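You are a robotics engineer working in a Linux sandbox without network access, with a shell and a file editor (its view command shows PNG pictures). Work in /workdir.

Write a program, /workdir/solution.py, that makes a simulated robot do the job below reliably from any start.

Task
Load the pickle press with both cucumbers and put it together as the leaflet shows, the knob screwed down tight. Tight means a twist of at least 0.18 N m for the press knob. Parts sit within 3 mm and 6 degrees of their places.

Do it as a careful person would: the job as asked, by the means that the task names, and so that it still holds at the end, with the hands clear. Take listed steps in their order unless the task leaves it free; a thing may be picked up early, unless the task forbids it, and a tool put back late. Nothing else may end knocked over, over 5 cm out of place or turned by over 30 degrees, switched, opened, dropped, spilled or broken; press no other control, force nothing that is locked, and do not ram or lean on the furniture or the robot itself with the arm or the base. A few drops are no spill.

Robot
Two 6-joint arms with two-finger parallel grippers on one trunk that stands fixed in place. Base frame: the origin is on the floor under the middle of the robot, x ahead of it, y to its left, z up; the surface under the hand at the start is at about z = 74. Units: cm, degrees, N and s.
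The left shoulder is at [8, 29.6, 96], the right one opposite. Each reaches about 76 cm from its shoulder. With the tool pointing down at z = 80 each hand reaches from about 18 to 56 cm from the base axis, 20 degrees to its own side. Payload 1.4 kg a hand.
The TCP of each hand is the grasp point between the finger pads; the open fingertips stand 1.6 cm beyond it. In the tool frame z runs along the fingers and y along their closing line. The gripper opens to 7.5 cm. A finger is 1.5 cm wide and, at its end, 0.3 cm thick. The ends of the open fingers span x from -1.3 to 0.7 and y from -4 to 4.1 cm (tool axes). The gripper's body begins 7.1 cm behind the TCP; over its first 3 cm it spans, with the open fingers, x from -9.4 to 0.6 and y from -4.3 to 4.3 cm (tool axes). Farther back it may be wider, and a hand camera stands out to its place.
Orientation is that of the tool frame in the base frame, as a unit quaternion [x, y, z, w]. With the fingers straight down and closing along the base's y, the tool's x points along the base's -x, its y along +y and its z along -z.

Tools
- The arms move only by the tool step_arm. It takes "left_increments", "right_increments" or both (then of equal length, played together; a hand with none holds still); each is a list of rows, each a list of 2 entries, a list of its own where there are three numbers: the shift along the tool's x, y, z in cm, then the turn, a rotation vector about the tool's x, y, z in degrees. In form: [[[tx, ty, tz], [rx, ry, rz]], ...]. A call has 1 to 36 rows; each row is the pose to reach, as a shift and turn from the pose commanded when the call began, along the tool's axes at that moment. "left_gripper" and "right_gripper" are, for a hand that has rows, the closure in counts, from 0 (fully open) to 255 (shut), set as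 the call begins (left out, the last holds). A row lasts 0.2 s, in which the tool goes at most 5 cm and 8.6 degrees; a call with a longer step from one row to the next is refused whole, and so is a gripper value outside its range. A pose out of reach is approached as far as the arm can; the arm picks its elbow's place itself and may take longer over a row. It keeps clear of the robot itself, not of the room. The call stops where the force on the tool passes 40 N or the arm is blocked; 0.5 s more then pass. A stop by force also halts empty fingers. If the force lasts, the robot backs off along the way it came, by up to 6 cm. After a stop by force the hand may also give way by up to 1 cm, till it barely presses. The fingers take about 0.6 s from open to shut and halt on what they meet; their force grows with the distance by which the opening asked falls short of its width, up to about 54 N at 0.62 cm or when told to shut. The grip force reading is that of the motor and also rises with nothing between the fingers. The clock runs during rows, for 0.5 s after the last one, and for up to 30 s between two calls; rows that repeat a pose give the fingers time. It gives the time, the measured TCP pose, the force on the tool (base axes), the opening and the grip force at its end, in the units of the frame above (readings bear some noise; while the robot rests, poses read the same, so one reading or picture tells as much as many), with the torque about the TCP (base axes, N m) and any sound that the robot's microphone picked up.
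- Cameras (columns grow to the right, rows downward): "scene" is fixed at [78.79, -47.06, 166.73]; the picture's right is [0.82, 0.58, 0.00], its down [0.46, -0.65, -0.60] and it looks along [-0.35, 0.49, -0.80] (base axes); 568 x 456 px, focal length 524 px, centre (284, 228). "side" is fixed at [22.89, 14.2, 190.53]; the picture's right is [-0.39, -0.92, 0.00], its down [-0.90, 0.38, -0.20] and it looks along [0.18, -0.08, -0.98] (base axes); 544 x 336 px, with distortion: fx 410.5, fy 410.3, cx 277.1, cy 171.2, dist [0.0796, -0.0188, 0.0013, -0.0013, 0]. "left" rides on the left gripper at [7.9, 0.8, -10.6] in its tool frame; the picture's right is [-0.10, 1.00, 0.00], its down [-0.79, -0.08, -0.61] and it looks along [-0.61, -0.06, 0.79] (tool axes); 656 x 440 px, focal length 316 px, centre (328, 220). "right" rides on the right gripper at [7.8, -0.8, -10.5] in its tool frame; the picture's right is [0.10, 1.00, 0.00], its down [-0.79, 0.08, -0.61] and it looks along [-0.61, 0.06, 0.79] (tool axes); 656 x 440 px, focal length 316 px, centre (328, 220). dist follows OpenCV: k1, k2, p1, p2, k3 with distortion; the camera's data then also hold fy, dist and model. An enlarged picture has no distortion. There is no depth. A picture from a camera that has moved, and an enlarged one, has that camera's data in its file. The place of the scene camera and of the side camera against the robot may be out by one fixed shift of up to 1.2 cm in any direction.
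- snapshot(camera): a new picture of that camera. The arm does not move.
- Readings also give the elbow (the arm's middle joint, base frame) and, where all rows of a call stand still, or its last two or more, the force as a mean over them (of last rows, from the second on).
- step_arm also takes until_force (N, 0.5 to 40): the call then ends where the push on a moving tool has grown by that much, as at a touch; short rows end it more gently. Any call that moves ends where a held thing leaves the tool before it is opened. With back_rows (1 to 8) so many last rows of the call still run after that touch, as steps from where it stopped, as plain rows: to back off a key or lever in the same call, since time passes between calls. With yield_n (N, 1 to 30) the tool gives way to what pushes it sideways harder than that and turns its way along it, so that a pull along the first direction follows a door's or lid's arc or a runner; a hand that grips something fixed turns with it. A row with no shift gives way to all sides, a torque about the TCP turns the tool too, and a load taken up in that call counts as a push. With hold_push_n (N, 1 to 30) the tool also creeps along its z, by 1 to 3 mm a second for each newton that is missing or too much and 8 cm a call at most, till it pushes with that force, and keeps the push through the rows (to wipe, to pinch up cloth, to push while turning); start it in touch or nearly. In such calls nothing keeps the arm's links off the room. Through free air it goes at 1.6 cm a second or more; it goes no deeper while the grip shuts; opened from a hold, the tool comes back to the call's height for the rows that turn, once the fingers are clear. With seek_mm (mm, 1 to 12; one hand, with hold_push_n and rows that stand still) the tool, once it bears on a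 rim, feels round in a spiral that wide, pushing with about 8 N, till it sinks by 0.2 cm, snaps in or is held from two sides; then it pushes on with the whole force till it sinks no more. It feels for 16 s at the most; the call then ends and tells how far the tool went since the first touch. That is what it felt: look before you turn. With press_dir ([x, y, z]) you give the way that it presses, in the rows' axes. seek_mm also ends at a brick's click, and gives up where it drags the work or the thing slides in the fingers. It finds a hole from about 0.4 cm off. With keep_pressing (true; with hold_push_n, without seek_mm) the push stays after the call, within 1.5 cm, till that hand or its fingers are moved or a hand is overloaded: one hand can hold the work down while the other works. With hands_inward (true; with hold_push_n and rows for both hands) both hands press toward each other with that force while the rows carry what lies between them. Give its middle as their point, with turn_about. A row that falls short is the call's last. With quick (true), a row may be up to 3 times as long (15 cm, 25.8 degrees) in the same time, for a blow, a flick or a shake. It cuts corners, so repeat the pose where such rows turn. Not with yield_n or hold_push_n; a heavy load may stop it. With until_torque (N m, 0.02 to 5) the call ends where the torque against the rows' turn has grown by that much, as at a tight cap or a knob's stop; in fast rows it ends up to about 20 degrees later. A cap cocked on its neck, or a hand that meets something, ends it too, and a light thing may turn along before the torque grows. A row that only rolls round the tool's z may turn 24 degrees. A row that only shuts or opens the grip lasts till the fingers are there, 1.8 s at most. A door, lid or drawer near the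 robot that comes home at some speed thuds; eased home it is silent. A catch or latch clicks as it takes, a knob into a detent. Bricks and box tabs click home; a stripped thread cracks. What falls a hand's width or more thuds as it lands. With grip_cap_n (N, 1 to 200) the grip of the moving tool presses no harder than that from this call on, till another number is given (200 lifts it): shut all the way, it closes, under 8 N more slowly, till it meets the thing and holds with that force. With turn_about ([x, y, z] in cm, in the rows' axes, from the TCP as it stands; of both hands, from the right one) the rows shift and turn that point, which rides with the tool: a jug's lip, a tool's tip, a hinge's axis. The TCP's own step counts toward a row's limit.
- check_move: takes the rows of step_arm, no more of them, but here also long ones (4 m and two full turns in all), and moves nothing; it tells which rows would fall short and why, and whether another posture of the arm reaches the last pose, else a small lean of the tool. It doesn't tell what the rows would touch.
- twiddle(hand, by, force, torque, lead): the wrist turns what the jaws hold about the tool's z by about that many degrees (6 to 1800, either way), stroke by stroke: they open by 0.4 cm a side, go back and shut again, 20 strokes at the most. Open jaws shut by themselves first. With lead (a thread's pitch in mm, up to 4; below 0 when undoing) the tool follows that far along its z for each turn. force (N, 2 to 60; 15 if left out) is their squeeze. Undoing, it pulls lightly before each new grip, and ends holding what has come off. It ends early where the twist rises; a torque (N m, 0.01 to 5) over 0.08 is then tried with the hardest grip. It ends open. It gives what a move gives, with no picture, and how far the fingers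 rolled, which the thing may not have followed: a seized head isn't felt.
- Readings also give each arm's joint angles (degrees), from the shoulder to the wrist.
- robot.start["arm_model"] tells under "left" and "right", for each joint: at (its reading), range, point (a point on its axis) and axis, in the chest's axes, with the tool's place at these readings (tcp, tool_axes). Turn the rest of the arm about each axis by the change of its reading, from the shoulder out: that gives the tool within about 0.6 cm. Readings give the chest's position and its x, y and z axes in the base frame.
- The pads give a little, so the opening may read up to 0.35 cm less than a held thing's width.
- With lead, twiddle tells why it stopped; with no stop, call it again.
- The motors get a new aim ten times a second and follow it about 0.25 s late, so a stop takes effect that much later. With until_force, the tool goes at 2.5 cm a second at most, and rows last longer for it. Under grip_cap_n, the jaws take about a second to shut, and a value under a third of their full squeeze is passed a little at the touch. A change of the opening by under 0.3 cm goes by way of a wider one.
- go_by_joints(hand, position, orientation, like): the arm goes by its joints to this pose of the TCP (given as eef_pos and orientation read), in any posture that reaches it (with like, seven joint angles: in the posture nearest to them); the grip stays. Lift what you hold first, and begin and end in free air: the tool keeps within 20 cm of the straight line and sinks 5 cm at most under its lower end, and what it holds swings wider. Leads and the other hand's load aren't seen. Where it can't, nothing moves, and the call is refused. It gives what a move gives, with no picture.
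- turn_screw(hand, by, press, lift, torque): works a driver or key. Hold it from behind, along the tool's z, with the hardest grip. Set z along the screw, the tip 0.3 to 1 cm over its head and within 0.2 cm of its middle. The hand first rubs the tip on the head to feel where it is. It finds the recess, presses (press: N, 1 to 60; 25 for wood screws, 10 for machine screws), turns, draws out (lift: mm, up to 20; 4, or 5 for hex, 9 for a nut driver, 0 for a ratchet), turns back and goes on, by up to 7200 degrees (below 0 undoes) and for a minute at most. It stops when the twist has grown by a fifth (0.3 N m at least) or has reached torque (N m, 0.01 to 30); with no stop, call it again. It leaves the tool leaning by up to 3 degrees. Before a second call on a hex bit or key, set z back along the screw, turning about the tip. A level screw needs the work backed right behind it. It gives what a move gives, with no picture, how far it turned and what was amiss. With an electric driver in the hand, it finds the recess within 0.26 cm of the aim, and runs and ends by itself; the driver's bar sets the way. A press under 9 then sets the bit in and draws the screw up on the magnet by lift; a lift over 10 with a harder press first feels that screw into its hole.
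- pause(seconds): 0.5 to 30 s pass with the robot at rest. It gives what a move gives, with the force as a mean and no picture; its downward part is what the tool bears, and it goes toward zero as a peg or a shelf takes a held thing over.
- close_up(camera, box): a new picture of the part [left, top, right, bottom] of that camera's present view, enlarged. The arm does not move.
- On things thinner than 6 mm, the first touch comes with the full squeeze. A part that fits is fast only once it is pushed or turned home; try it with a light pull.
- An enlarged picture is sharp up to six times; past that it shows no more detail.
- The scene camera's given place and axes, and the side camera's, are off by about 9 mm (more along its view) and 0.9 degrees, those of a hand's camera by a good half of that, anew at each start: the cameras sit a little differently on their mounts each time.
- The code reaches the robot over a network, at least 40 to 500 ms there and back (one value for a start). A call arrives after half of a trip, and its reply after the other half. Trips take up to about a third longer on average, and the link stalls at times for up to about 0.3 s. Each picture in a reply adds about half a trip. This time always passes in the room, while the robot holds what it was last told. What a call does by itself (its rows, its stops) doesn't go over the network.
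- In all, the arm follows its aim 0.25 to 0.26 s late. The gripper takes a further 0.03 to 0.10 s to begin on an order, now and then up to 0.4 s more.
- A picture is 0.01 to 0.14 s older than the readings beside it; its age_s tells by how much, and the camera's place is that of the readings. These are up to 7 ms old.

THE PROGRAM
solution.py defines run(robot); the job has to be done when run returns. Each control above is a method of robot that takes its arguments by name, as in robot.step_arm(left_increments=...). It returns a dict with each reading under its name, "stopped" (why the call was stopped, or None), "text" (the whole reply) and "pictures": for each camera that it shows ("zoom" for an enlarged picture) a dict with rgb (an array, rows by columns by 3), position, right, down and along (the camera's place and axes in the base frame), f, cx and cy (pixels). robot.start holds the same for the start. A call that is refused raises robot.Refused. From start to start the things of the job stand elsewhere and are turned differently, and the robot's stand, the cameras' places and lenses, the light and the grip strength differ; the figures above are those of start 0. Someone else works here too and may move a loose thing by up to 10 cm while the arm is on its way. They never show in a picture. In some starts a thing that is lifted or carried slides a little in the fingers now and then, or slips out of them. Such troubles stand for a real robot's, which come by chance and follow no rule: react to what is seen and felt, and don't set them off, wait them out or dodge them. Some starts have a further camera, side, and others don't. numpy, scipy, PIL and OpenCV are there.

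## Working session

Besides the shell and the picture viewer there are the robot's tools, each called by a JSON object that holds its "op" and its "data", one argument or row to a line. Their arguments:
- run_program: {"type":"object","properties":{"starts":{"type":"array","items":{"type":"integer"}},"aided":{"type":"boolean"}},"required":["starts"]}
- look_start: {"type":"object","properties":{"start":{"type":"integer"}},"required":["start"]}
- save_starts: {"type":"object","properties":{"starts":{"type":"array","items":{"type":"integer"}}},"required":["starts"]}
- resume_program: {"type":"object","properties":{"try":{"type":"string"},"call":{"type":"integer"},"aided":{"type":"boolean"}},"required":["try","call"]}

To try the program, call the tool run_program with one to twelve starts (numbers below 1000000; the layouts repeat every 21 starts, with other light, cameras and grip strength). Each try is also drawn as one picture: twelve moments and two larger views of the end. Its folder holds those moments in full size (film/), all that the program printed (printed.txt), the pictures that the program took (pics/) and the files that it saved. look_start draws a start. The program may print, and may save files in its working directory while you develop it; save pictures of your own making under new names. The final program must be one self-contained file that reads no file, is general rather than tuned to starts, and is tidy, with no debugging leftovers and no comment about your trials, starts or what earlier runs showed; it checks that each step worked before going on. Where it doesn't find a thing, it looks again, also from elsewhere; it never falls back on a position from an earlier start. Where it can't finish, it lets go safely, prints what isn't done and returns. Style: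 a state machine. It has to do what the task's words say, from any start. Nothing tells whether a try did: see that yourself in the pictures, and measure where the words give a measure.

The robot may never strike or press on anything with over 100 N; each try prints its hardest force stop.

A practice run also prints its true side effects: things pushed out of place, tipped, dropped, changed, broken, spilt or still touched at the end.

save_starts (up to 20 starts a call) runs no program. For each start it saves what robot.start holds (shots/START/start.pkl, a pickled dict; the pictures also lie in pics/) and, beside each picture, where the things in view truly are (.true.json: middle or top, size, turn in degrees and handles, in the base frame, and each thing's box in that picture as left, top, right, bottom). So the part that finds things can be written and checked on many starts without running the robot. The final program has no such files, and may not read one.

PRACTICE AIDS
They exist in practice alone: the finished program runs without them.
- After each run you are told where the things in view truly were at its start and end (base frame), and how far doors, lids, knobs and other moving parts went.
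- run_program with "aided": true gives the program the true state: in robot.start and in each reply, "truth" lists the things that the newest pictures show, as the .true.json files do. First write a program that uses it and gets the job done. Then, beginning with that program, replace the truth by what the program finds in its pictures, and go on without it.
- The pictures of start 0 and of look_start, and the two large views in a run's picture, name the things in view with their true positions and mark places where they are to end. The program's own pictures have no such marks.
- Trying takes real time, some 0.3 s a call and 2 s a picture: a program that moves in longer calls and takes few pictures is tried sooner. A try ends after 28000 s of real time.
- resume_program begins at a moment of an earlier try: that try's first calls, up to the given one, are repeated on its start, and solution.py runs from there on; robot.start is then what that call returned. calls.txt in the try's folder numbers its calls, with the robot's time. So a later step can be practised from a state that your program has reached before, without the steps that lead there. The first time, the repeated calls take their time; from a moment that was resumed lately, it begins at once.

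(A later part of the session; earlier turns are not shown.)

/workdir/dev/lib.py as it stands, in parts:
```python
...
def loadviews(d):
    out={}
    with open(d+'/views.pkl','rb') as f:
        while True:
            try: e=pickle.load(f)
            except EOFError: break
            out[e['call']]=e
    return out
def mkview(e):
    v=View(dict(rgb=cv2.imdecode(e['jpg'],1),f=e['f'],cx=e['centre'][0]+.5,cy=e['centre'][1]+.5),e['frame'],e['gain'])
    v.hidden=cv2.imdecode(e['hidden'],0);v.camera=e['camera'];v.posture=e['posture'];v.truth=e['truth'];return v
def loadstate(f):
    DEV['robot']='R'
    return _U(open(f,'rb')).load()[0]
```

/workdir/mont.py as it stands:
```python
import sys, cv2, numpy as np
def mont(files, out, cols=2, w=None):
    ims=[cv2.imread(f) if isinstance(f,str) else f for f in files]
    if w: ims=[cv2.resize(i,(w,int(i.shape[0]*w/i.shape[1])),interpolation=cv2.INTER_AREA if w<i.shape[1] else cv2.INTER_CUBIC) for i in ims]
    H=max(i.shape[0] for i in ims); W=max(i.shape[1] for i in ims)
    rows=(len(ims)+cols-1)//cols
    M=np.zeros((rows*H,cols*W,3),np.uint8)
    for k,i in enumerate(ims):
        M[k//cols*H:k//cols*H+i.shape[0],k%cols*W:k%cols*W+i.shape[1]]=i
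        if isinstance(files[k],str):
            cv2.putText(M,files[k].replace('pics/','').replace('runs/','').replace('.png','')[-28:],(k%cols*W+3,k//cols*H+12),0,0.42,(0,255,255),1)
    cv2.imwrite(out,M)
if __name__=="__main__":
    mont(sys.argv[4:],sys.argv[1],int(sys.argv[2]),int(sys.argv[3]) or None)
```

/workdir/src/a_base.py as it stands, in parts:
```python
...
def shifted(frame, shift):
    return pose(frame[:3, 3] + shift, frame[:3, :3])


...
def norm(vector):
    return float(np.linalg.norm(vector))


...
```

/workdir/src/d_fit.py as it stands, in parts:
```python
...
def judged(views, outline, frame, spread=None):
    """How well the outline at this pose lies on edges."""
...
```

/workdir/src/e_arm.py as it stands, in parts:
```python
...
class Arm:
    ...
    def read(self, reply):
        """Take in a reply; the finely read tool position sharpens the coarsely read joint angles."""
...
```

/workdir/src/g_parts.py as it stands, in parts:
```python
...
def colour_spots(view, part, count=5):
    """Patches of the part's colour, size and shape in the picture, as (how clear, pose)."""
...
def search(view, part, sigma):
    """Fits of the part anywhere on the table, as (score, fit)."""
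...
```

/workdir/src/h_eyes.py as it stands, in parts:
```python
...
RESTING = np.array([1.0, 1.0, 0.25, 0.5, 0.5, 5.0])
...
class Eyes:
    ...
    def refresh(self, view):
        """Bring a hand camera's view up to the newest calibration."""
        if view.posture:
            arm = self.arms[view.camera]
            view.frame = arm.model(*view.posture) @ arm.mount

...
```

{"op": "run_program", "data": {
  "starts": [2,3,5,7,9,11],
  "aided": true
}}

```text
start 2: the program ran to its end; ended at 654 s after 315 calls; force stops 0; side effects: pickle knob is still touched; picture: runs/025_start2/film.png
truly, at the start (base frame, cm): pickle tub middle [46.3, 19.4, 79.0], turned 4.0 degrees; cucumber middle [53.8, 53.6, 75.7], turned -13.0 degrees; cucumber middle [51.4, 48.4, 75.7], turned -13.0 degrees; press plate middle [49.6, 38.5, 75.8], turned -13.0 degrees; press sleeve middle [67.8, -20.0, 75.4], turned 2.0 degrees; press lid middle [51.5, -5.5, 75.5], turned 0.0 degrees; press knob middle [48.8, -27.2, 75.6], turned 110.0 degrees; cucumber tray middle [51.0, 44.3, 74.6], turned -103.0 degrees; oak tray middle [51.5, -10.1, 74.6], turned -90.0 degrees
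truly, at the end (base frame, cm): pickle tub middle [46.3, 19.4, 79.0], turned 4.0 degrees; cucumber middle [46.5, 16.1, 75.7], turned 4.0 degrees; cucumber middle [46.0, 22.6, 75.7], turned 4.0 degrees; press plate middle [46.4, 19.4, 78.4], turned 4.0 degrees; press sleeve middle [46.2, 19.4, 81.2], turned 130.0 degrees; press lid middle [46.3, 19.3, 80.5], turned 4.0 degrees; press knob middle [26.2, 0.0, 79.0], turned -96.0 degrees; oak tray middle [51.5, -10.1, 74.6], turned -90.0 degrees; cucumber tray middle [51.0, 44.2, 74.6], turned -103.0 degrees
trouble: the fingers did not close on the first cucumber
trouble: the left arm stopped short (stopped in row 1 (left hand): the held thing left the tool; the commanded pose is now the measured one)
trouble: the fingers did not close on the first cucumber
trouble: the right arm stopped short (out of reach)

start 3: the program ran to its end; ended at 392 s after 173 calls; force stops 0; side effects: pickle tray left is still touched; picture: runs/025_start3/film.png
truly, at the start (base frame, cm): pickle tub middle [53.0, 6.4, 79.0], turned -98.0 degrees; cucumber middle [55.0, 42.0, 75.7], turned -3.0 degrees; cucumber middle [53.5, 36.3, 75.7], turned -3.0 degrees; press plate middle [53.6, 26.3, 75.8], turned -3.0 degrees; press sleeve middle [54.0, -30.4, 75.8], turned -113.0 degrees; press lid middle [54.5, -15.1, 75.5], turned 0.0 degrees; press knob middle [38.2, -4.0, 75.6], turned -122.0 degrees; oak tray middle [54.5, -19.7, 74.6], turned -90.0 degrees; cucumber tray middle [53.9, 32.3, 74.6], turned -93.0 degrees
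truly, at the end (base frame, cm): pickle tub middle [31.2, 12.3, 79.0], turned -99.0 degrees; cucumber middle [55.0, 41.7, 75.7], turned -3.0 degrees; cucumber middle [53.5, 36.1, 75.7], turned -3.0 degrees; press plate middle [53.5, 26.0, 75.8], turned -3.0 degrees; press sleeve middle [54.0, -30.4, 75.8], turned -113.0 degrees; press lid middle [54.5, -15.1, 75.5], turned 0.0 degrees; press knob middle [38.2, -4.0, 75.6], turned -122.0 degrees; cucumber tray middle [53.9, 31.9, 74.6], turned -93.0 degrees; pickle press leaflet middle [78.8, 7.1, 87.3], turned -95.0 degrees; oak tray middle [54.5, -19.7, 74.6], turned -90.0 degrees
trouble: the fingers did not close on the first cucumber
trouble: the fingers did not close on the first cucumber
trouble: the fingers did not close on the first cucumber
trouble: the fingers did not close on the first cucumber

start 5: the program ran to its end; ended at 906 s after 448 calls; force stops 0; side effects: none; picture: runs/025_start5/film.png
truly, at the start (base frame, cm): pickle tub middle [40.1, 20.7, 79.0], turned 18.0 degrees; cucumber middle [48.4, 56.1, 75.7], turned -5.0 degrees; cucumber middle [46.8, 50.5, 75.7], turned -5.0 degrees; press plate middle [46.6, 40.5, 75.8], turned -5.0 degrees; press sleeve middle [55.7, 18.1, 75.4], turned 73.0 degrees; press lid middle [48.9, 1.3, 75.5], turned 0.0 degrees; press knob middle [67.0, -9.9, 75.6], turned 120.0 degrees; cucumber tray middle [47.0, 46.5, 74.6], turned -95.0 degrees; oak tray middle [48.9, -3.3, 74.6], turned -90.0 degrees
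truly, at the end (base frame, cm): pickle tub middle [40.1, 21.3, 79.0], turned 10.0 degrees; cucumber middle [40.9, 18.3, 75.7], turned 11.0 degrees; cucumber middle [38.8, 24.5, 75.7], turned 10.0 degrees; press plate middle [40.0, 21.3, 78.3], turned 10.0 degrees; press sleeve middle [40.0, 21.3, 81.1], turned 64.0 degrees; press lid middle [40.0, 21.3, 80.5], turned 10.0 degrees; press knob middle [40.1, 21.3, 84.2], turned -60.0 degrees; cucumber tray middle [47.0, 46.5, 74.6], turned -95.0 degrees
trouble: the fingers did not close on the second cucumber
done

start 7: the program ran to its end; ended at 353 s after 172 calls; force stops 0; side effects: pickle plate is still touched; picture: runs/025_start7/film.png
truly, at the start (base frame, cm): pickle tub middle [52.2, 11.1, 79.0], turned -83.0 degrees; cucumber middle [53.7, 46.4, 75.7], turned 3.0 degrees; cucumber middle [52.8, 40.6, 75.7], turned 3.0 degrees; press plate middle [54.0, 30.6, 75.8], turned 3.0 degrees; press sleeve middle [38.1, 2.7, 75.4], turned 77.0 degrees; press lid middle [54.5, -10.1, 75.5], turned 0.0 degrees; press knob middle [59.1, -33.4, 75.6], turned 129.0 degrees; cucumber tray middle [53.7, 36.6, 74.6], turned -87.0 degrees; oak tray middle [54.5, -14.7, 74.6], turned -90.0 degrees
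truly, at the end (base frame, cm): pickle tub middle [27.9, -3.9, 79.0], turned -83.0 degrees; cucumber middle [24.7, -4.6, 75.7], turned -83.0 degrees; cucumber middle [31.0, -3.0, 75.7], turned -84.0 degrees; press plate middle [27.4, -3.9, 88.2], turned -83.0 degrees; press sleeve middle [38.1, 2.7, 75.4], turned 77.0 degrees; press lid middle [54.5, -10.1, 75.5], turned 0.0 degrees; press knob middle [59.1, -33.4, 75.6], turned 129.0 degrees; oak tray middle [54.5, -14.7, 74.6], turned -90.0 degrees
trouble: the fingers did not get round the tub
trouble: the right arm stopped short (out of reach)
trouble: the left arm stopped short (out of reach)
trouble: the left arm stopped short (out of reach)

start 9: the program ran to its end; ended at 311 s after 161 calls; force stops 0; side effects: pickle plate is still touched; picture: runs/025_start9/film.png
truly, at the start (base frame, cm): pickle tub middle [49.6, 20.4, 79.0], turned -93.0 degrees; cucumber middle [53.2, 56.4, 75.7], turned -5.0 degrees; cucumber middle [51.5, 50.8, 75.7], turned -5.0 degrees; press plate middle [51.2, 40.8, 75.8], turned -5.0 degrees; press sleeve middle [52.2, -23.2, 75.4], turned 39.0 degrees; press lid middle [54.5, -0.1, 75.5], turned 0.0 degrees; press knob middle [63.8, -11.9, 76.0], turned 164.0 degrees; cucumber tray middle [51.8, 46.8, 74.6], turned -95.0 degrees
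truly, at the end (base frame, cm): pickle tub middle [31.8, 0.0, 79.0], turned -93.0 degrees; cucumber middle [28.7, -0.1, 75.7], turned -93.0 degrees; cucumber middle [35.1, -0.3, 75.7], turned -93.0 degrees; press plate middle [31.3, 0.0, 87.7], turned -93.0 degrees; press sleeve middle [52.2, -23.2, 75.4], turned 39.0 degrees; press lid middle [54.5, -0.1, 75.5], turned 0.0 degrees; press knob middle [63.8, -11.9, 76.0], turned 164.0 degrees; oak tray middle [54.5, -4.7, 74.6], turned -90.0 degrees
trouble: the right arm stopped short (out of reach)
trouble: the left arm stopped short (out of reach)
trouble: the left arm stopped short (out of reach)
trouble: the left arm stopped short (out of reach)

start 11: the program ran to its end; ended at 243 s after 99 calls; force stops 0; side effects: none; picture: runs/025_start11/film.png
truly, at the start (base frame, cm): pickle tub middle [60.4, -5.3, 79.0], turned -94.0 degrees; cucumber middle [57.0, 33.1, 75.7], turned -4.0 degrees; cucumber middle [55.5, 27.5, 75.7], turned -4.0 degrees; press plate middle [55.4, 17.4, 75.8], turned -4.0 degrees; press sleeve middle [37.6, -31.2, 75.4], turned -174.0 degrees; press lid middle [59.5, -25.1, 75.5], turned 0.0 degrees; press knob middle [44.4, -11.3, 75.6], turned 69.0 degrees; oak tray middle [59.5, -29.7, 74.6], turned -90.0 degrees; cucumber tray middle [55.8, 23.4, 74.6], turned -94.0 degrees
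truly, at the end (base frame, cm): pickle tub middle [60.4, -5.3, 79.0], turned -94.0 degrees; cucumber middle [57.0, 33.1, 75.7], turned -4.0 degrees; cucumber middle [55.5, 27.5, 75.7], turned -4.0 degrees; press plate middle [55.4, 17.4, 75.8], turned -4.0 degrees; press sleeve middle [37.6, -31.2, 75.4], turned -174.0 degrees; press lid middle [59.5, -25.1, 75.5], turned 0.0 degrees; press knob middle [44.4, -11.3, 75.6], turned 69.0 degrees; oak tray middle [59.5, -29.7, 74.6], turned -90.0 degrees; pickle press leaflet middle [85.0, -8.5, 87.3], turned -88.0 degrees; cucumber tray middle [55.8, 23.4, 74.6], turned -94.0 degrees
trouble: the tub is not where it was
trouble: the tub is not where it was
trouble: the tub is not where it was
trouble: the tub is not where it was
```

```bash
cd /workdir; for s in 2 3 5 7 9 11; do echo == $s; grep -E -B2 "TROUBLE" runs/025_start$s/notes.txt | grep -v -E "^--|regained" | cut -c1-330 | head -12; done
```

```text
== 2
55 126s   grasp miss [ 0.27 -0.09  0.09]
56 129s   gripped 3.36 17.3
56 129s TROUBLE the fingers did not close on the first cucumber
57 130s STOP stopped in row 1 (left hand): the held thing left the tool; the commanded pose is now the measured one []
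59 132s TROUBLE the left arm stopped short (stopped in row 1 (left hand): the held thing left the tool; the commanded pose is now the measured one)
89 198s   grasp miss [ 0.34 -0.09  0.01]
90 201s   gripped 3.38 17.5
90 201s TROUBLE the fingers did not close on the first cucumber
313 652s STOP None ["right hand out of reach, approached as far as the arm can: row 4 (row 4: the arm would meet the robot's body; short by 1.3 cm and 0.0 degrees)"]
315 654s TROUBLE the right arm stopped short (out of reach)
== 3
79 182s   grasp miss [ 0.1  -0.02  0.05]
80 185s   gripped 3.36 18.4
80 185s TROUBLE the fingers did not close on the first cucumber
110 249s   grasp miss [-0.01  0.03 -0.04]
111 252s   gripped 3.36 17.1
111 252s TROUBLE the fingers did not close on the first cucumber
141 318s   grasp miss [-0.12 -0.01 -0.02]
142 321s   gripped 3.36 17.7
142 321s TROUBLE the fingers did not close on the first cucumber
172 389s   grasp miss [0.02 0.03 0.01]
173 392s   gripped 3.36 17.4
173 392s TROUBLE the fingers did not close on the first cucumber
== 5
91 185s   grasp miss [-0.01  0.01 -0.08]
92 188s   gripped 3.38 18.0
92 188s TROUBLE the fingers did not close on the second cucumber
== 7
31 73s STATE grasp tub left
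34 78s   grasp miss [ 0.59 -0.23  0.52]
34 78s TROUBLE the fingers did not get round the tub
164 348s STOP None ['right hand out of reach, approached as far as the arm can: row 10 (row 10: the arm would meet the other arm; short by 1.6 cm and 2.0 degrees)']
166 350s TROUBLE the right arm stopped short (out of reach)
167 350s STOP None ['left hand out of reach, approached as far as the arm can: row 1 (row 1: the arm would meet the other arm; short by 0.8 cm and 1.0 degrees)']
169 351s TROUBLE the left arm stopped short (out of reach)
170 352s STOP None ['left hand out of reach, approached as far as the arm can: row 1 (row 1: the arm would meet the other arm; short by 0.4 cm and 1.0 degrees)']
172 353s TROUBLE the left arm stopped short (out of reach)
== 9
142 299s STOP None ['right hand out of reach, approached as far as the arm can: row 11 (row 11: the arm would meet the other arm; short by 1.0 cm and 2.0 degrees)']
144 300s TROUBLE the right arm stopped short (out of reach)
145 301s STOP None ['left hand out of reach, approached as far as the arm can: row 1 (row 1: the arm would meet the other arm; short by 0.4 cm and 1.0 degrees)']
147 302s TROUBLE the left arm stopped short (out of reach)
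152 305s STOP None ['left hand out of reach, approached as far as the arm can: row 1 (row 1: the arm would meet the other arm; short by 1.7 cm and 2.0 degrees)']
154 306s TROUBLE the left arm stopped short (out of reach)
159 310s STOP None ['left hand out of reach, approached as far as the arm can: row 1 (row 1: the arm would meet the other arm; short by 1.7 cm and 2.0 degrees)']
161 311s TROUBLE the left arm stopped short (out of reach)
== 11
23 45s   plan right tilt 30 [3.8 0.  7.3] [31.2 -0.8 74. ] y-94.2 l0.0
26 75s   fit tub [59.06 -4.88 74.75] y-99.6 l0.8 m0.25 v0.83 [0.04 0.04 0.05 0.24 0.15 0.22]
27 75s TROUBLE the tub is not where it was
47 114s   plan right tilt 30 [3.8 0.  7.3] [31.2 -0.8 74. ] y-94.2 l0.0
50 130s   fit tub [59.18 -4.72 74.64] y-98.9 l0.4 m0.30 v0.85 [0.04 0.05 0.06 0.27 0.14 0.27]
51 130s TROUBLE the tub is not where it was
71 169s   plan right tilt 30 [3.8 0.  7.3] [31.2 -0.8 74. ] y-94.3 l0.0
74 185s   fit tub [59.07 -4.85 74.72] y-99.5 l0.6 m0.30 v0.82 [0.05 0.04 0.05 0.22 0.15 0.23]
75 185s TROUBLE the tub is not where it was
95 224s   plan right tilt 30 [3.8 0.  7.3] [31.2 -0.8 74. ] y-94.3 l0.0
98 242s   fit tub [59.11 -4.81 74.71] y-98.8 l0.2 m0.34 v0.84 [0.04 0.05 0.06 0.26 0.14 0.26]
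99 242s TROUBLE the tub is not where it was
```

```bash
cd /workdir && grep -h -E " down |CHECK.*cucumber" runs/025_start*/notes.txt | sed 's/ l0.0//g' | cut -c1-150; grep -E "twists|  knob |FINAL" runs/025_start5/notes.txt | cut -c1-300
```

```text
132 291s   down [0.11 3.06 1.69] y-0.1 l7.0 ['[ 9.87 33.59  1.7 ] y-17.0 t11', '[-0.08  3.11  1.8 ] y0.0 t18'] [([46.3, 19.4, 79.0], 4.0, 0, 74.0)]
139 301s   CHECK first cucumber [0.01 3.24 1.64] y-0.1 ['[ 9.87 33.59  1.7 ] y-17.0 t11', '[-0.07  3.31  1.7 ] y0.0 t10']
169 361s   down [-0.05 -2.89  1.64] y-0.0 l9.3 ['[-0.   -2.91  1.7 ] y0.0 t2', '[-0.07  3.31  1.7 ] y0.0 t10'] [([46.3, 19.4, 79.0], 4.0, 0, 74.0)]
176 372s   CHECK second cucumber [ 0.12 -3.37  1.41] y0.2 ['[-0.03 -3.31  1.7 ] y0.0 t17', '[-0.07  3.31  1.7 ] y0.0 t10']
76 156s   down [-0.16  3.12  1.56] y-0.0 l7.1 ['[18.83 31.1   1.7 ] y-23.0 t11', '[-0.66  3.16  1.8 ] y0.0 t18'] [([40.1, 20.7, 79.0], 18.0, 0, 74.0)]
83 166s   CHECK first cucumber [-0.59  3.36  1.64] y-0.1 ['[18.83 31.1   1.7 ] y-23.0 t11', '[-0.69  3.38  1.7 ] y0.0 t7']
136 282s   down [ 0.09 -3.13  1.82] y0.2 l7.5 ['[ 0.31 -2.94  1.7 ] y1.0 t3', '[-0.69  3.38  1.7 ] y0.0 t7'] [([40.1, 20.7, 79.0], 18.0, 0, 74.0)]
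143 293s   CHECK second cucumber [ 0.41 -3.25  1.36] y0.8 ['[ 0.34 -3.16  1.7 ] y1.0 t11', '[-0.59  3.35  1.7 ] y0.0 t7']
114 250s   down [-0.12  2.97  1.5 ] y-0.3 l7.1 ['[-47.32  31.02   1.7 ] y87.0 t11', '[-0.49  2.97  1.7 ] y-0.0 t19'] [([27.8, -3.9, 79.0], -84.0, 0, 7
121 259s   CHECK first cucumber [-0.42  3.23  1.7 ] y-0.6 ['[-47.32  31.02   1.7 ] y87.0 t11', '[-0.46  3.27  1.7 ] y-0.0 t6']
142 306s   down [ 0.01 -2.96  1.7 ] y0.2 l6.8 ['[ 0.38 -3.06  1.7 ] y1.0 t5', '[-0.46  3.27  1.7 ] y-0.0 t6'] [([27.8, -3.9, 79.0], -84.0, 0, 74.0)]
149 316s   CHECK second cucumber [ 0.43 -3.22  1.65] y0.2 ['[ 0.3  -3.26  1.7 ] y0.0 t11', '[-0.52  3.19  1.7 ] y-1.0 t7']
89 194s   down [0.05 3.07 1.66] y0.1 l7.3 ['[-57.01  19.42   1.7 ] y87.0 t11', '[0.2  3.01 1.7 ] y-0.0 t19'] [([31.8, 0.1, 79.0], -92.0, 0, 74.0)]
96 205s   CHECK first cucumber [0.23 3.26 1.63] y-0.2 ['[-57.44  18.32   1.7 ] y88.0 t11', '[0.13 3.21 1.7 ] y0.0 t11']
120 256s   down [ 0.02 -2.98  1.59] y0.1 l6.6 ['[ 0.26 -2.99  1.7 ] y1.0 t5', '[0.13 3.21 1.7 ] y0.0 t11'] [([31.9, 0.0, 79.0], -93.0, 0, 74.0)]
127 267s   CHECK second cucumber [ 0.26 -3.14  1.65] y0.1 ['[ 0.26 -3.09  1.7 ] y0.0 t11', '[0.13 3.31 1.7 ] y0.0 t11']
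291 573s   knob 0.93 ['[0.  0.  9.5] y-126.0 l0.0 t0'] [([39.9, 20.6, 79.0], 15.0, 0, 74.0)]
296 587s   twists [0.08 0.07 0.06 0.11] ['[0.  0.  9.4] y45.0 l0.0 t0'] [([39.9, 20.6, 79.0], 15.0, 0, 74.0)]
301 596s   knob 0.85 ['[0.  0.  9.4] y45.0 l0.0 t0'] [([39.9, 20.6, 79.0], 15.0, 0, 74.0)]
306 610s   twists [0.07 0.07 0.05 0.05] ['[0.  0.  9.3] y-145.0 l0.0 t0'] [([39.9, 20.6, 79.0], 15.0, 0, 74.0)]
311 620s   knob 0.77 ['[0.  0.  9.3] y-145.0 l0.0 t0'] [([39.9, 20.6, 79.0], 15.0, 0, 74.0)]
316 634s   twists [0.07 0.06 0.06 0.05] ['[0.  0.  9.2] y26.0 l0.0 t0'] [([39.9, 20.6, 79.0], 15.0, 0, 74.0)]
321 643s   knob 0.69 ['[0.  0.  9.2] y26.0 l0.0 t0'] [([39.9, 20.6, 79.0], 15.0, 0, 74.0)]
326 657s   twists [0.06 0.09 0.1  0.07] ['[0.  0.  9.1] y-164.0 l0.0 t0'] [([39.9, 20.7, 79.0], 15.0, 0, 74.0)]
331 667s   knob 0.59 ['[0.  0.  9.1] y-164.0 l0.0 t0'] [([39.9, 20.7, 79.0], 15.0, 0, 74.0)]
336 681s   twists [0.06 0.08 0.07 0.06] ['[0.  0.  9.1] y7.0 l0.0 t0'] [([39.9, 20.7, 79.0], 15.0, 0, 74.0)]
341 690s   knob 0.5 ['[0.  0.  9.1] y7.0 l0.0 t0'] [([39.9, 20.7, 79.0], 15.0, 0, 74.0)]
346 704s   twists [0.07 0.03 0.05 0.1 ] ['[0. 0. 9.] y177.0 l0.0 t0'] [([39.9, 20.7, 79.0], 15.0, 0, 74.0)]
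351 713s   knob 0.41 ['[0. 0. 9.] y177.0 l0.0 t0'] [([39.9, 20.7, 79.0], 15.0, 0, 74.0)]
356 727s   twists [0.11 0.08 0.1  0.04] ['[0.  0.  8.9] y-12.0 l0.0 t0'] [([39.8, 20.7, 79.0], 15.0, 0, 74.0)]
361 736s   knob 0.33 ['[0.  0.  8.9] y-12.0 l0.0 t0'] [([39.8, 20.7, 79.0], 15.0, 0, 74.0)]
366 750s   twists [0.05 0.04 0.08 0.1 ] ['[0.  0.  8.8] y159.0 l0.0 t0'] [([39.8, 20.7, 79.0], 15.0, 0, 74.0)]
371 760s   knob 0.25 ['[0.  0.  8.8] y159.0 l0.0 t0'] [([39.8, 20.7, 79.0], 15.0, 0, 74.0)]
376 774s   twists [0.08 0.08 0.07 0.05] ['[0.  0.  8.7] y-31.0 l0.0 t0'] [([39.8, 20.7, 79.0], 15.0, 0, 74.0)]
381 783s   knob 0.18 ['[0.  0.  8.7] y-31.0 l0.0 t0'] [([39.8, 20.7, 79.0], 15.0, 0, 74.0)]
403 823s   twists [0.09 0.08 0.06 0.06 0.06 0.08 0.05 0.12 0.07 0.07 0.07 0.08 0.07 0.09 0.09 0.07 0.1  0.07 0.1  0.09 0.09] ['[0.  0.  8.6] y139.0 l0.0 t0'] [([39.8, 20.8, 79.0], 15.0, 0, 74.0)]
408 833s   knob 0.07 ['[0.  0.  8.6] y139.0 l0.0 t0'] [([39.8, 20.8, 79.0], 15.0, 0, 74.0)]
430 873s   twists [0.07 0.02 0.06 0.08 0.09 0.04 0.08 0.07 0.07 0.08 0.07 0.08 0.08 0.07 0.05 0.05 0.05 0.08 0.1  0.17 0.14] ['[0.  0.  8.5] y-49.0 l0.0 t0'] [([39.7, 20.6, 79.0], 14.0, 0, 74.0)]
435 883s   knob -0.03 ['[0.  0.  8.5] y-49.0 l0.0 t0'] [([39.7, 20.6, 79.0], 14.0, 0, 74.0)]
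439 891s   twists [0.08 0.09 0.04 0.08 0.07 0.07 0.08 0.07 0.08 0.08 0.07 0.05 0.05 0.05 0.08 0.1  0.17 0.14 0.23 0.32 0.37] ['[-0.02 -0.1   8.6 ] y-70.0 l0.0 t1'] [([40.1, 21.3, 79.1], 10.0, 1, 74.0)]
447 902s   FINAL [0.01 0.05 0.08] ['[0.  0.  8.5] y-70.0 l0.0 t0'] ['[-0.1   0.02  5.4 ] y0.0 l0.0 t0'] ['[-0.1   0.02  5.7 ] y54.0 l0.0 t0'] ['[-0.1   0.02  2.9 ] y0.0 l0.0 t0'] ['[ 0.27 -3.09  1.7 ] y1.0 l0.0 t11', '[-0.72  3.38  1.7 ] y0.0 l0.0 t11']
```

```bash
cd /workdir && grep -E "in hand|sight .* cucumber|grasp miss" runs/025_start5/notes.txt | cut -c1-170 | head -17; ./py mont.py tmp/m.png 2 656 $(ls runs/025_start5/v*held_first* | sed -n '1p;$p') $(ls runs/025_start7/v*held_second* | sed -n '1p;$p') runs/025_start11/v0026* $(ls runs/025_start3/v*first* | sed -n '2p')
```

```text
51 116s   sight first cucumber [45.52 50.55 75.45] y-4.6 l0.0 truth [([48.4, 56.1, 75.7], -5.0, 11, 74.1), ([46.8, 50.5, 75.7], -5.0, 11, 74.1)]
53 118s   sight first cucumber [45.36 50.61 75.47] y-4.5 l0.0 truth [([48.4, 56.1, 75.7], -5.0, 11, 74.1), ([46.8, 50.5, 75.7], -5.0, 11, 74.1)]
56 123s   grasp miss [0.05 0.01 0.1 ]
60 131s   in hand [-0.03 -0.03  0.05  0.05  0.55 -0.17] truth [([48.4, 56.1, 75.7], -5.0, 11, 74.1), ([47.1, 50.6, 90.0], -5.0, 12, 88.4)]
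64 137s   in hand [-0.19 -0.06  0.23 -0.11  0.42 -0.08] truth [([48.4, 56.1, 75.7], -5.0, 11, 74.1), ([38.7, 23.4, 82.0], 18.0, 18, 80.3)]
68 143s   in hand [ 0.17  0.08 -0.21  0.04 -0.01  0.09] truth [([48.4, 56.1, 75.7], -5.0, 11, 74.1), ([38.9, 23.6, 81.9], 18.0, 15, 80.2)]
72 148s   in hand [-0.   -0.    0.04  0.    0.13  0.  ] truth [([48.4, 56.1, 75.7], -5.0, 11, 74.1), ([38.7, 23.4, 82.1], 18.0, 18, 80.4)]
83 166s   sight first cucumber [36.6  23.81 75.61] y17.8 l0.0 truth [([48.4, 56.1, 75.7], -5.0, 11, 74.1), ([38.4, 23.7, 75.7], 18.0, 7, 74.3)]
86 174s   sight second cucumber [46.93 56.04 75.66] y-4.7 l0.0 truth [([48.4, 56.1, 75.7], -5.0, 11, 74.1), ([38.4, 23.7, 75.7], 18.0, 7, 74.3)]
88 179s   sight second cucumber [46.86 56.07 75.74] y-4.8 l0.0 truth [([48.4, 56.1, 75.7], -5.0, 11, 74.1), ([38.4, 23.7, 75.7], 18.0, 7, 74.3)]
91 185s   grasp miss [-0.01  0.01 -0.08]
117 243s   sight second cucumber [46.76 56.08 75.77] y-4.8 l0.0 truth [([48.4, 56.1, 75.7], -5.0, 11, 74.1), ([38.4, 23.7, 75.7], 18.0, 7, 74.3)]
119 248s   sight second cucumber [46.75 56.03 75.89] y-5.0 l0.0 truth [([48.4, 56.1, 75.7], -5.0, 11, 74.1), ([38.4, 23.7, 75.7], 18.0, 7, 74.3)]
122 254s   grasp miss [-0.02  0.06 -0.03]
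126 262s   in hand [-0.18 -0.09  0.1   0.08  0.06 -0.89] truth [([48.0, 55.7, 89.0], -6.0, 10, 87.4), ([38.4, 23.7, 75.7], 18.0, 7, 74.3)]
130 270s   in hand [-0.12 -0.01  0.04  0.    0.1   0.14] truth [([40.6, 17.9, 81.2], 18.0, 4, 79.7), ([38.4, 23.7, 75.7], 18.0, 7, 74.3)]
143 293s   sight second cucumber [39.57 18.   75.32] y18.9 l0.0 truth [([41.3, 17.9, 75.7], 19.0, 11, 74.1), ([38.4, 23.8, 75.7], 18.0, 7, 74.3)]
```

View /workdir/tmp/m.png

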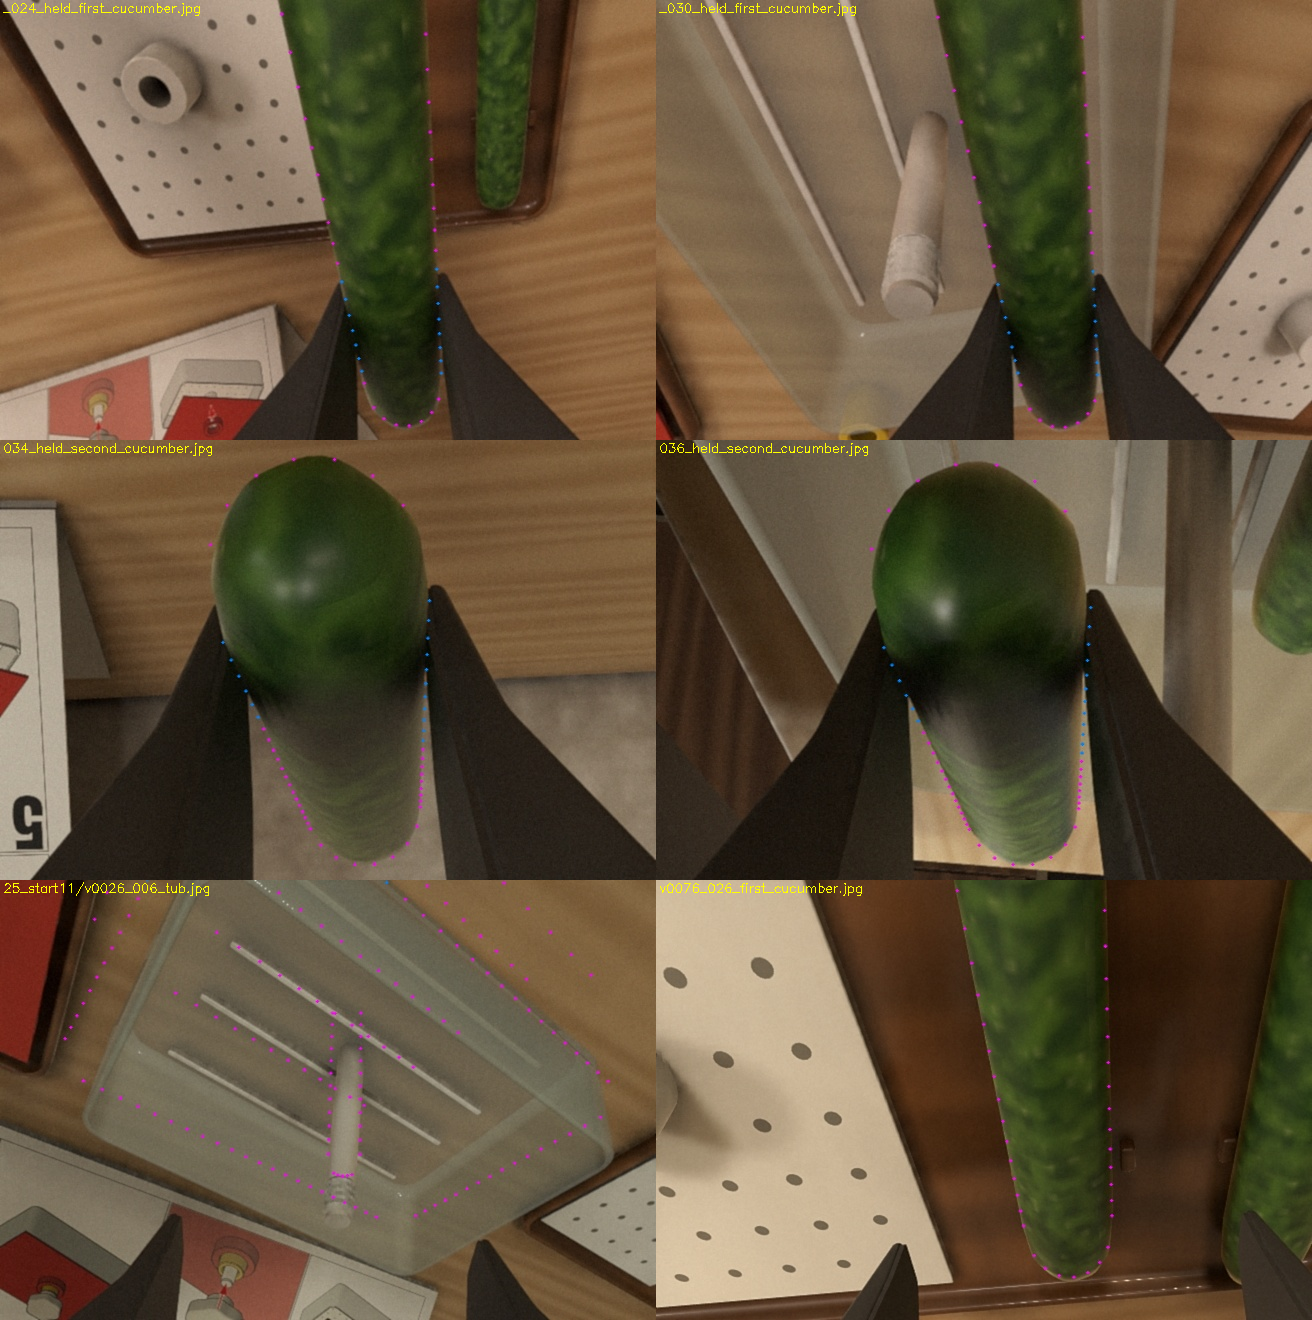

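```bash
cd /workdir && head -24 runs/025_start11/notes.txt | cut -c1-220; for s in 2 3 5 7 9; do grep -m1 -B100 choose_step runs/025_start$s/notes.txt | grep learn | awk '{printf "%s:%s ", $4,$5}'; echo; done; ./py mont.py tmp/m.png 3 440 $(ls runs/025_start11/pics/*.png | head -17 | tail -15)
```

```text
0 0s STATE survey None None
6 10s   fit fingers [-0.28  0.45 -0.03] y-0.3 l0.1 m0.92 v1.00 [0.01 0.01 0.02 0.14 0.14 0.2 ]
8 10s   fit plate [55.82 18.16 74.59] y-1.9 l0.9 m0.99 v0.83 [0.04 0.01 0.04 0.14 0.1  0.06]
8 10s    learn left plate [ 0.    0.    0.19  0.13 -0.92  0.  ] [0.04 0.01 0.04 0.14 0.1  0.06]
11 16s   fit plate [54.81 17.96 74.32] y-1.9 l0.2 m0.91 v0.96 [0.02 0.01 0.03 0.13 0.1  0.05]
11 16s    learn left plate [-0.29 -0.16 -0.08  0.17 -0.02 -0.08] [0.02 0.01 0.03 0.13 0.1  0.05]
14 22s   fit plate [55.   17.83 74.26] y-2.7 l0.5 m0.99 v0.96 [0.04 0.02 0.04 0.11 0.09 0.06]
14 22s    learn left plate [ 0.33  0.22 -0.14  0.51  0.09  0.18] [0.04 0.02 0.04 0.11 0.09 0.06]
17 30s   fit fingers [-0.48  0.37  1.3 ] y-0.1 l0.3 m0.77 v1.00 [0.01 0.01 0.03 0.16 0.17 0.21]
23 45s   places tub [(np.float64(0.25), '[59.35 -5.52 74.6 ] y-94.2 l0.0')] [([60.4, -5.3, 79.0], -94.0, 0, 74.0)]
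23 45s   places first cucumber [(np.float64(1.44), '[56.31 33.02 75.47] y-3.8 l0.0'), (np.float64(1.22), '[54.76 27.37 75.42] y-3.8 l0.0')] [([57.0, 33.1, 75.7], -4.0, 11, 74.1), ([55.5, 27.5, 75.7], -4.0, 11, 74.1)]
23 45s   places second cucumber [(np.float64(1.44), '[56.31 33.02 75.47] y-3.8 l0.0'), (np.float64(1.22), '[54.76 27.37 75.42] y-3.8 l0.0')] [([57.0, 33.1, 75.7], -4.0, 11, 74.1), ([55.5, 27.5, 75.7], -4.0, 11, 74.1)]
23 45s   places plate [(np.float64(2.31), '[54.37 17.31 74.55] y-3.7 l0.0')] [([55.4, 17.4, 75.8], -4.0, 0, 74.4)]
23 45s   places sleeve [(np.float64(0.72), '[ 36.73 -31.81  73.98] y-0.3 l0.0'), (np.float64(0.41), '[ 41.27 -31.98  73.95] y-0.0 l0.0'), (np.float64(0.18), '[ 39.29 -28.49  74.01] y-0.7 l0.0')] [([37.6, -31.2, 75.4], -1
23 45s   places lid [(np.float64(1.15), '[ 59.82 -24.55  75.3 ] y0.1 l0.0')] [([59.5, -25.1, 75.5], 0.0, 0, 74.4)]
23 45s   places knob [(np.float64(1.24), '[ 43.37 -11.4   74.21] y5.2 l0.0'), (np.float64(0.81), '[45.68 -8.67 75.12] y6.2 l0.0'), (np.float64(0.52), '[49.41 -7.24 73.92] y6.6 l0.0')] [([44.4, -11.3, 75.6], 69.0, 0, 74.0
23 45s STATE choose_step None None
23 45s STATE approach tub None
23 45s   plan right tilt 30 [3.8 0.  7.3] [31.2 -0.8 74. ] y-94.2 l0.0
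26 75s   fit tub [59.06 -4.88 74.75] y-99.6 l0.8 m0.25 v0.83 [0.04 0.04 0.05 0.24 0.15 0.22]
27 75s TROUBLE the tub is not where it was
27 75s STATE recover tub right
30 80s STATE look_again tub right
47 114s   places tub [] [([60.4, -5.3, 79.0], -94.0, 0, 74.0)]
left:lid left:plate left:tub left:lid left:tub left:plate left:tub right:lid right:lid right:plate right:lid 
left:plate left:tub left:plate right:lid right:lid right:plate right:lid 
left:lid left:plate left:tub left:lid left:plate left:tub right:tub right:lid right:plate right:lid 
left:plate left:tub left:plate right:lid right:lid right:plate right:lid 
left:lid left:plate left:lid left:lid left:plate left:tub right:lid right:plate right:lid right:lid 
```

View /workdir/tmp/m.png

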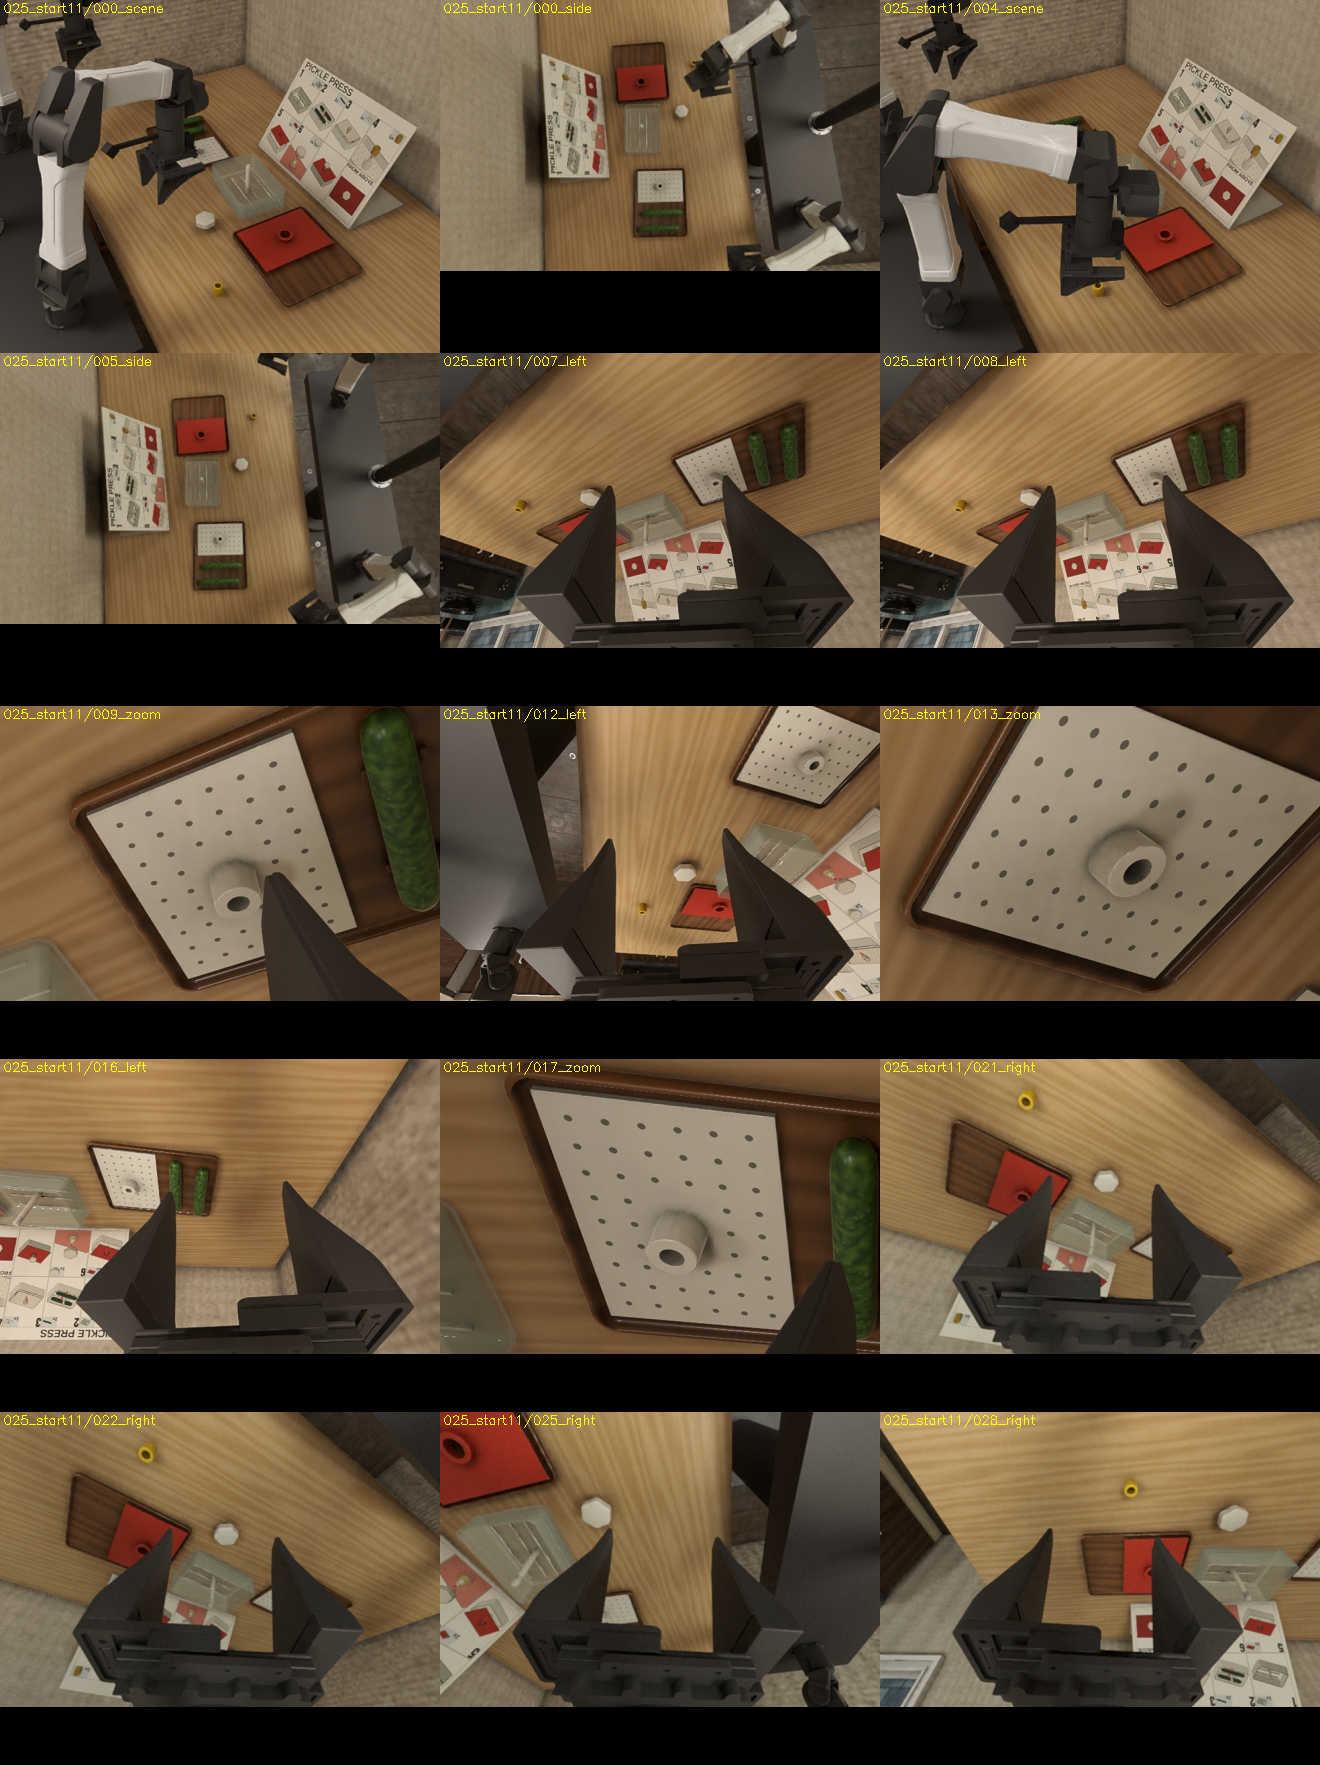

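```bash
cd /workdir && cat > dev/srch2.py <<'E'
exec(open('/workdir/dev/lib.py').read())
import os
for d in sys.argv[2:]:
    V=loadviews(d); S=sorted(glob.glob(d+'/s*_choose_step.pkl')); j=loadstate(S[0]); c0=int(S[0].split('/s')[-1][:4])
    for part in j.parts:
        if part.name not in sys.argv[1].split(','): continue
        o=[]
        for c,e in V.items():
            if c>c0 or e['f']>(620 if e['camera'] in('scene','side') else 400) or (c+1 in V and V[c+1]['camera']==e['camera'] and V[c+1]['f']==e['f']): continue
            v=mkview(e); j.eyes.refresh(v)
            if not v.posture: v.frame=shifted(v.frame,j.eyes.shifts.get(v.camera,0))
            vis=judged([v],part.outline,part.frame).in_view
            if vis<0.45: continue
            sp=[(cl,s) for cl,s in colour_spots(v,part) if norm((s-part.frame)[:2,3])<4]
            f=search(v,part,RESTING*(1 if v.posture else 1.6))
            good=[x for x in f if norm((x[1].frame-part.frame)[:2,3])<2.5]; bad=[x[0] for x in f if x not in good]
            o.append(f"{v.camera[:2]}{c} v{vis:.1f} c{sp[0][0] if sp else 0:.2f} s{good[0][0] if good else 0:.2f}"+(f" BAD{bad[0]:.2f}" if bad else ""))
        print(d[5:],part.name,' | '.join(o))
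E
./py dev/srch2.py tub runs/023_start[46] runs/025_*;  ./py mont.py tmp/m.png 2 656 runs/025_start11/v*fingers*
```

```text
023_start4 tub sc3 v1.0 c0.69 s0.34 | si4 v1.0 c0.73 s0.49 | le7 v1.0 c0.47 s0.00 | le10 v0.7 c0.54 s0.00 | le13 v1.0 c0.00 s0.00 | ri19 v0.9 c0.43 s0.00 | ri22 v0.5 c0.00 s0.00 | ri26 v0.8 c0.00 s0.00
023_start6 tub si4 v1.0 c0.77 s0.47 | le7 v0.9 c0.61 s0.37 | le12 v0.7 c0.53 s0.21 | le16 v1.0 c0.51 s0.30 | ri23 v0.7 c0.56 s0.00 | ri27 v1.0 c0.00 s0.00
025_start11 tub si4 v1.0 c0.73 s0.25 | le7 v0.9 c0.47 s0.00 | le13 v0.8 c0.00 s0.00 | ri18 v1.0 c0.00 s0.00 | ri20 v0.9 c0.34 s0.00 | ri22 v1.0 c0.00 s0.00
025_start2 tub sc2 v1.0 c0.55 s0.27 | si3 v1.0 c0.79 s0.54 | le6 v0.9 c0.60 s0.34 | le11 v0.9 c0.60 s0.00 | le15 v1.0 c0.48 s0.26 | ri24 v0.9 c0.48 s0.00
025_start3 tub sc3 v1.0 c0.65 s0.26 | si4 v1.0 c0.72 s0.40 | le7 v1.0 c0.50 s0.25 | le11 v0.9 c0.60 s0.00 | le13 v1.0 c0.46 s0.00 | ri18 v0.6 c0.00 s0.00 | ri21 v0.7 c0.34 s0.00
025_start5 tub sc3 v1.0 c0.57 s0.14 | si4 v1.0 c0.81 s0.57 | le7 v1.0 c0.64 s0.38 | le12 v0.5 c0.41 s0.00 | le15 v0.9 c0.51 s0.22 | ri22 v0.9 c0.47 s0.00 | ri25 v0.9 c0.49 s0.00
025_start7 tub sc2 v1.0 c0.71 s0.48 | si3 v1.0 c0.74 s0.45 | le6 v0.9 c0.45 s0.00 | le10 v0.9 c0.57 s0.22 | le12 v1.0 c0.44 s0.00 | ri20 v0.8 c0.38 s0.00
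025_start9 tub si4 v1.0 c0.82 s0.48 | le7 v0.9 c0.55 s0.00 | le12 v0.6 c0.00 s0.00 | le15 v0.9 c0.51 s0.31 | ri22 v0.8 c0.39 s0.09 | ri26 v0.9 c0.46 s0.00
```

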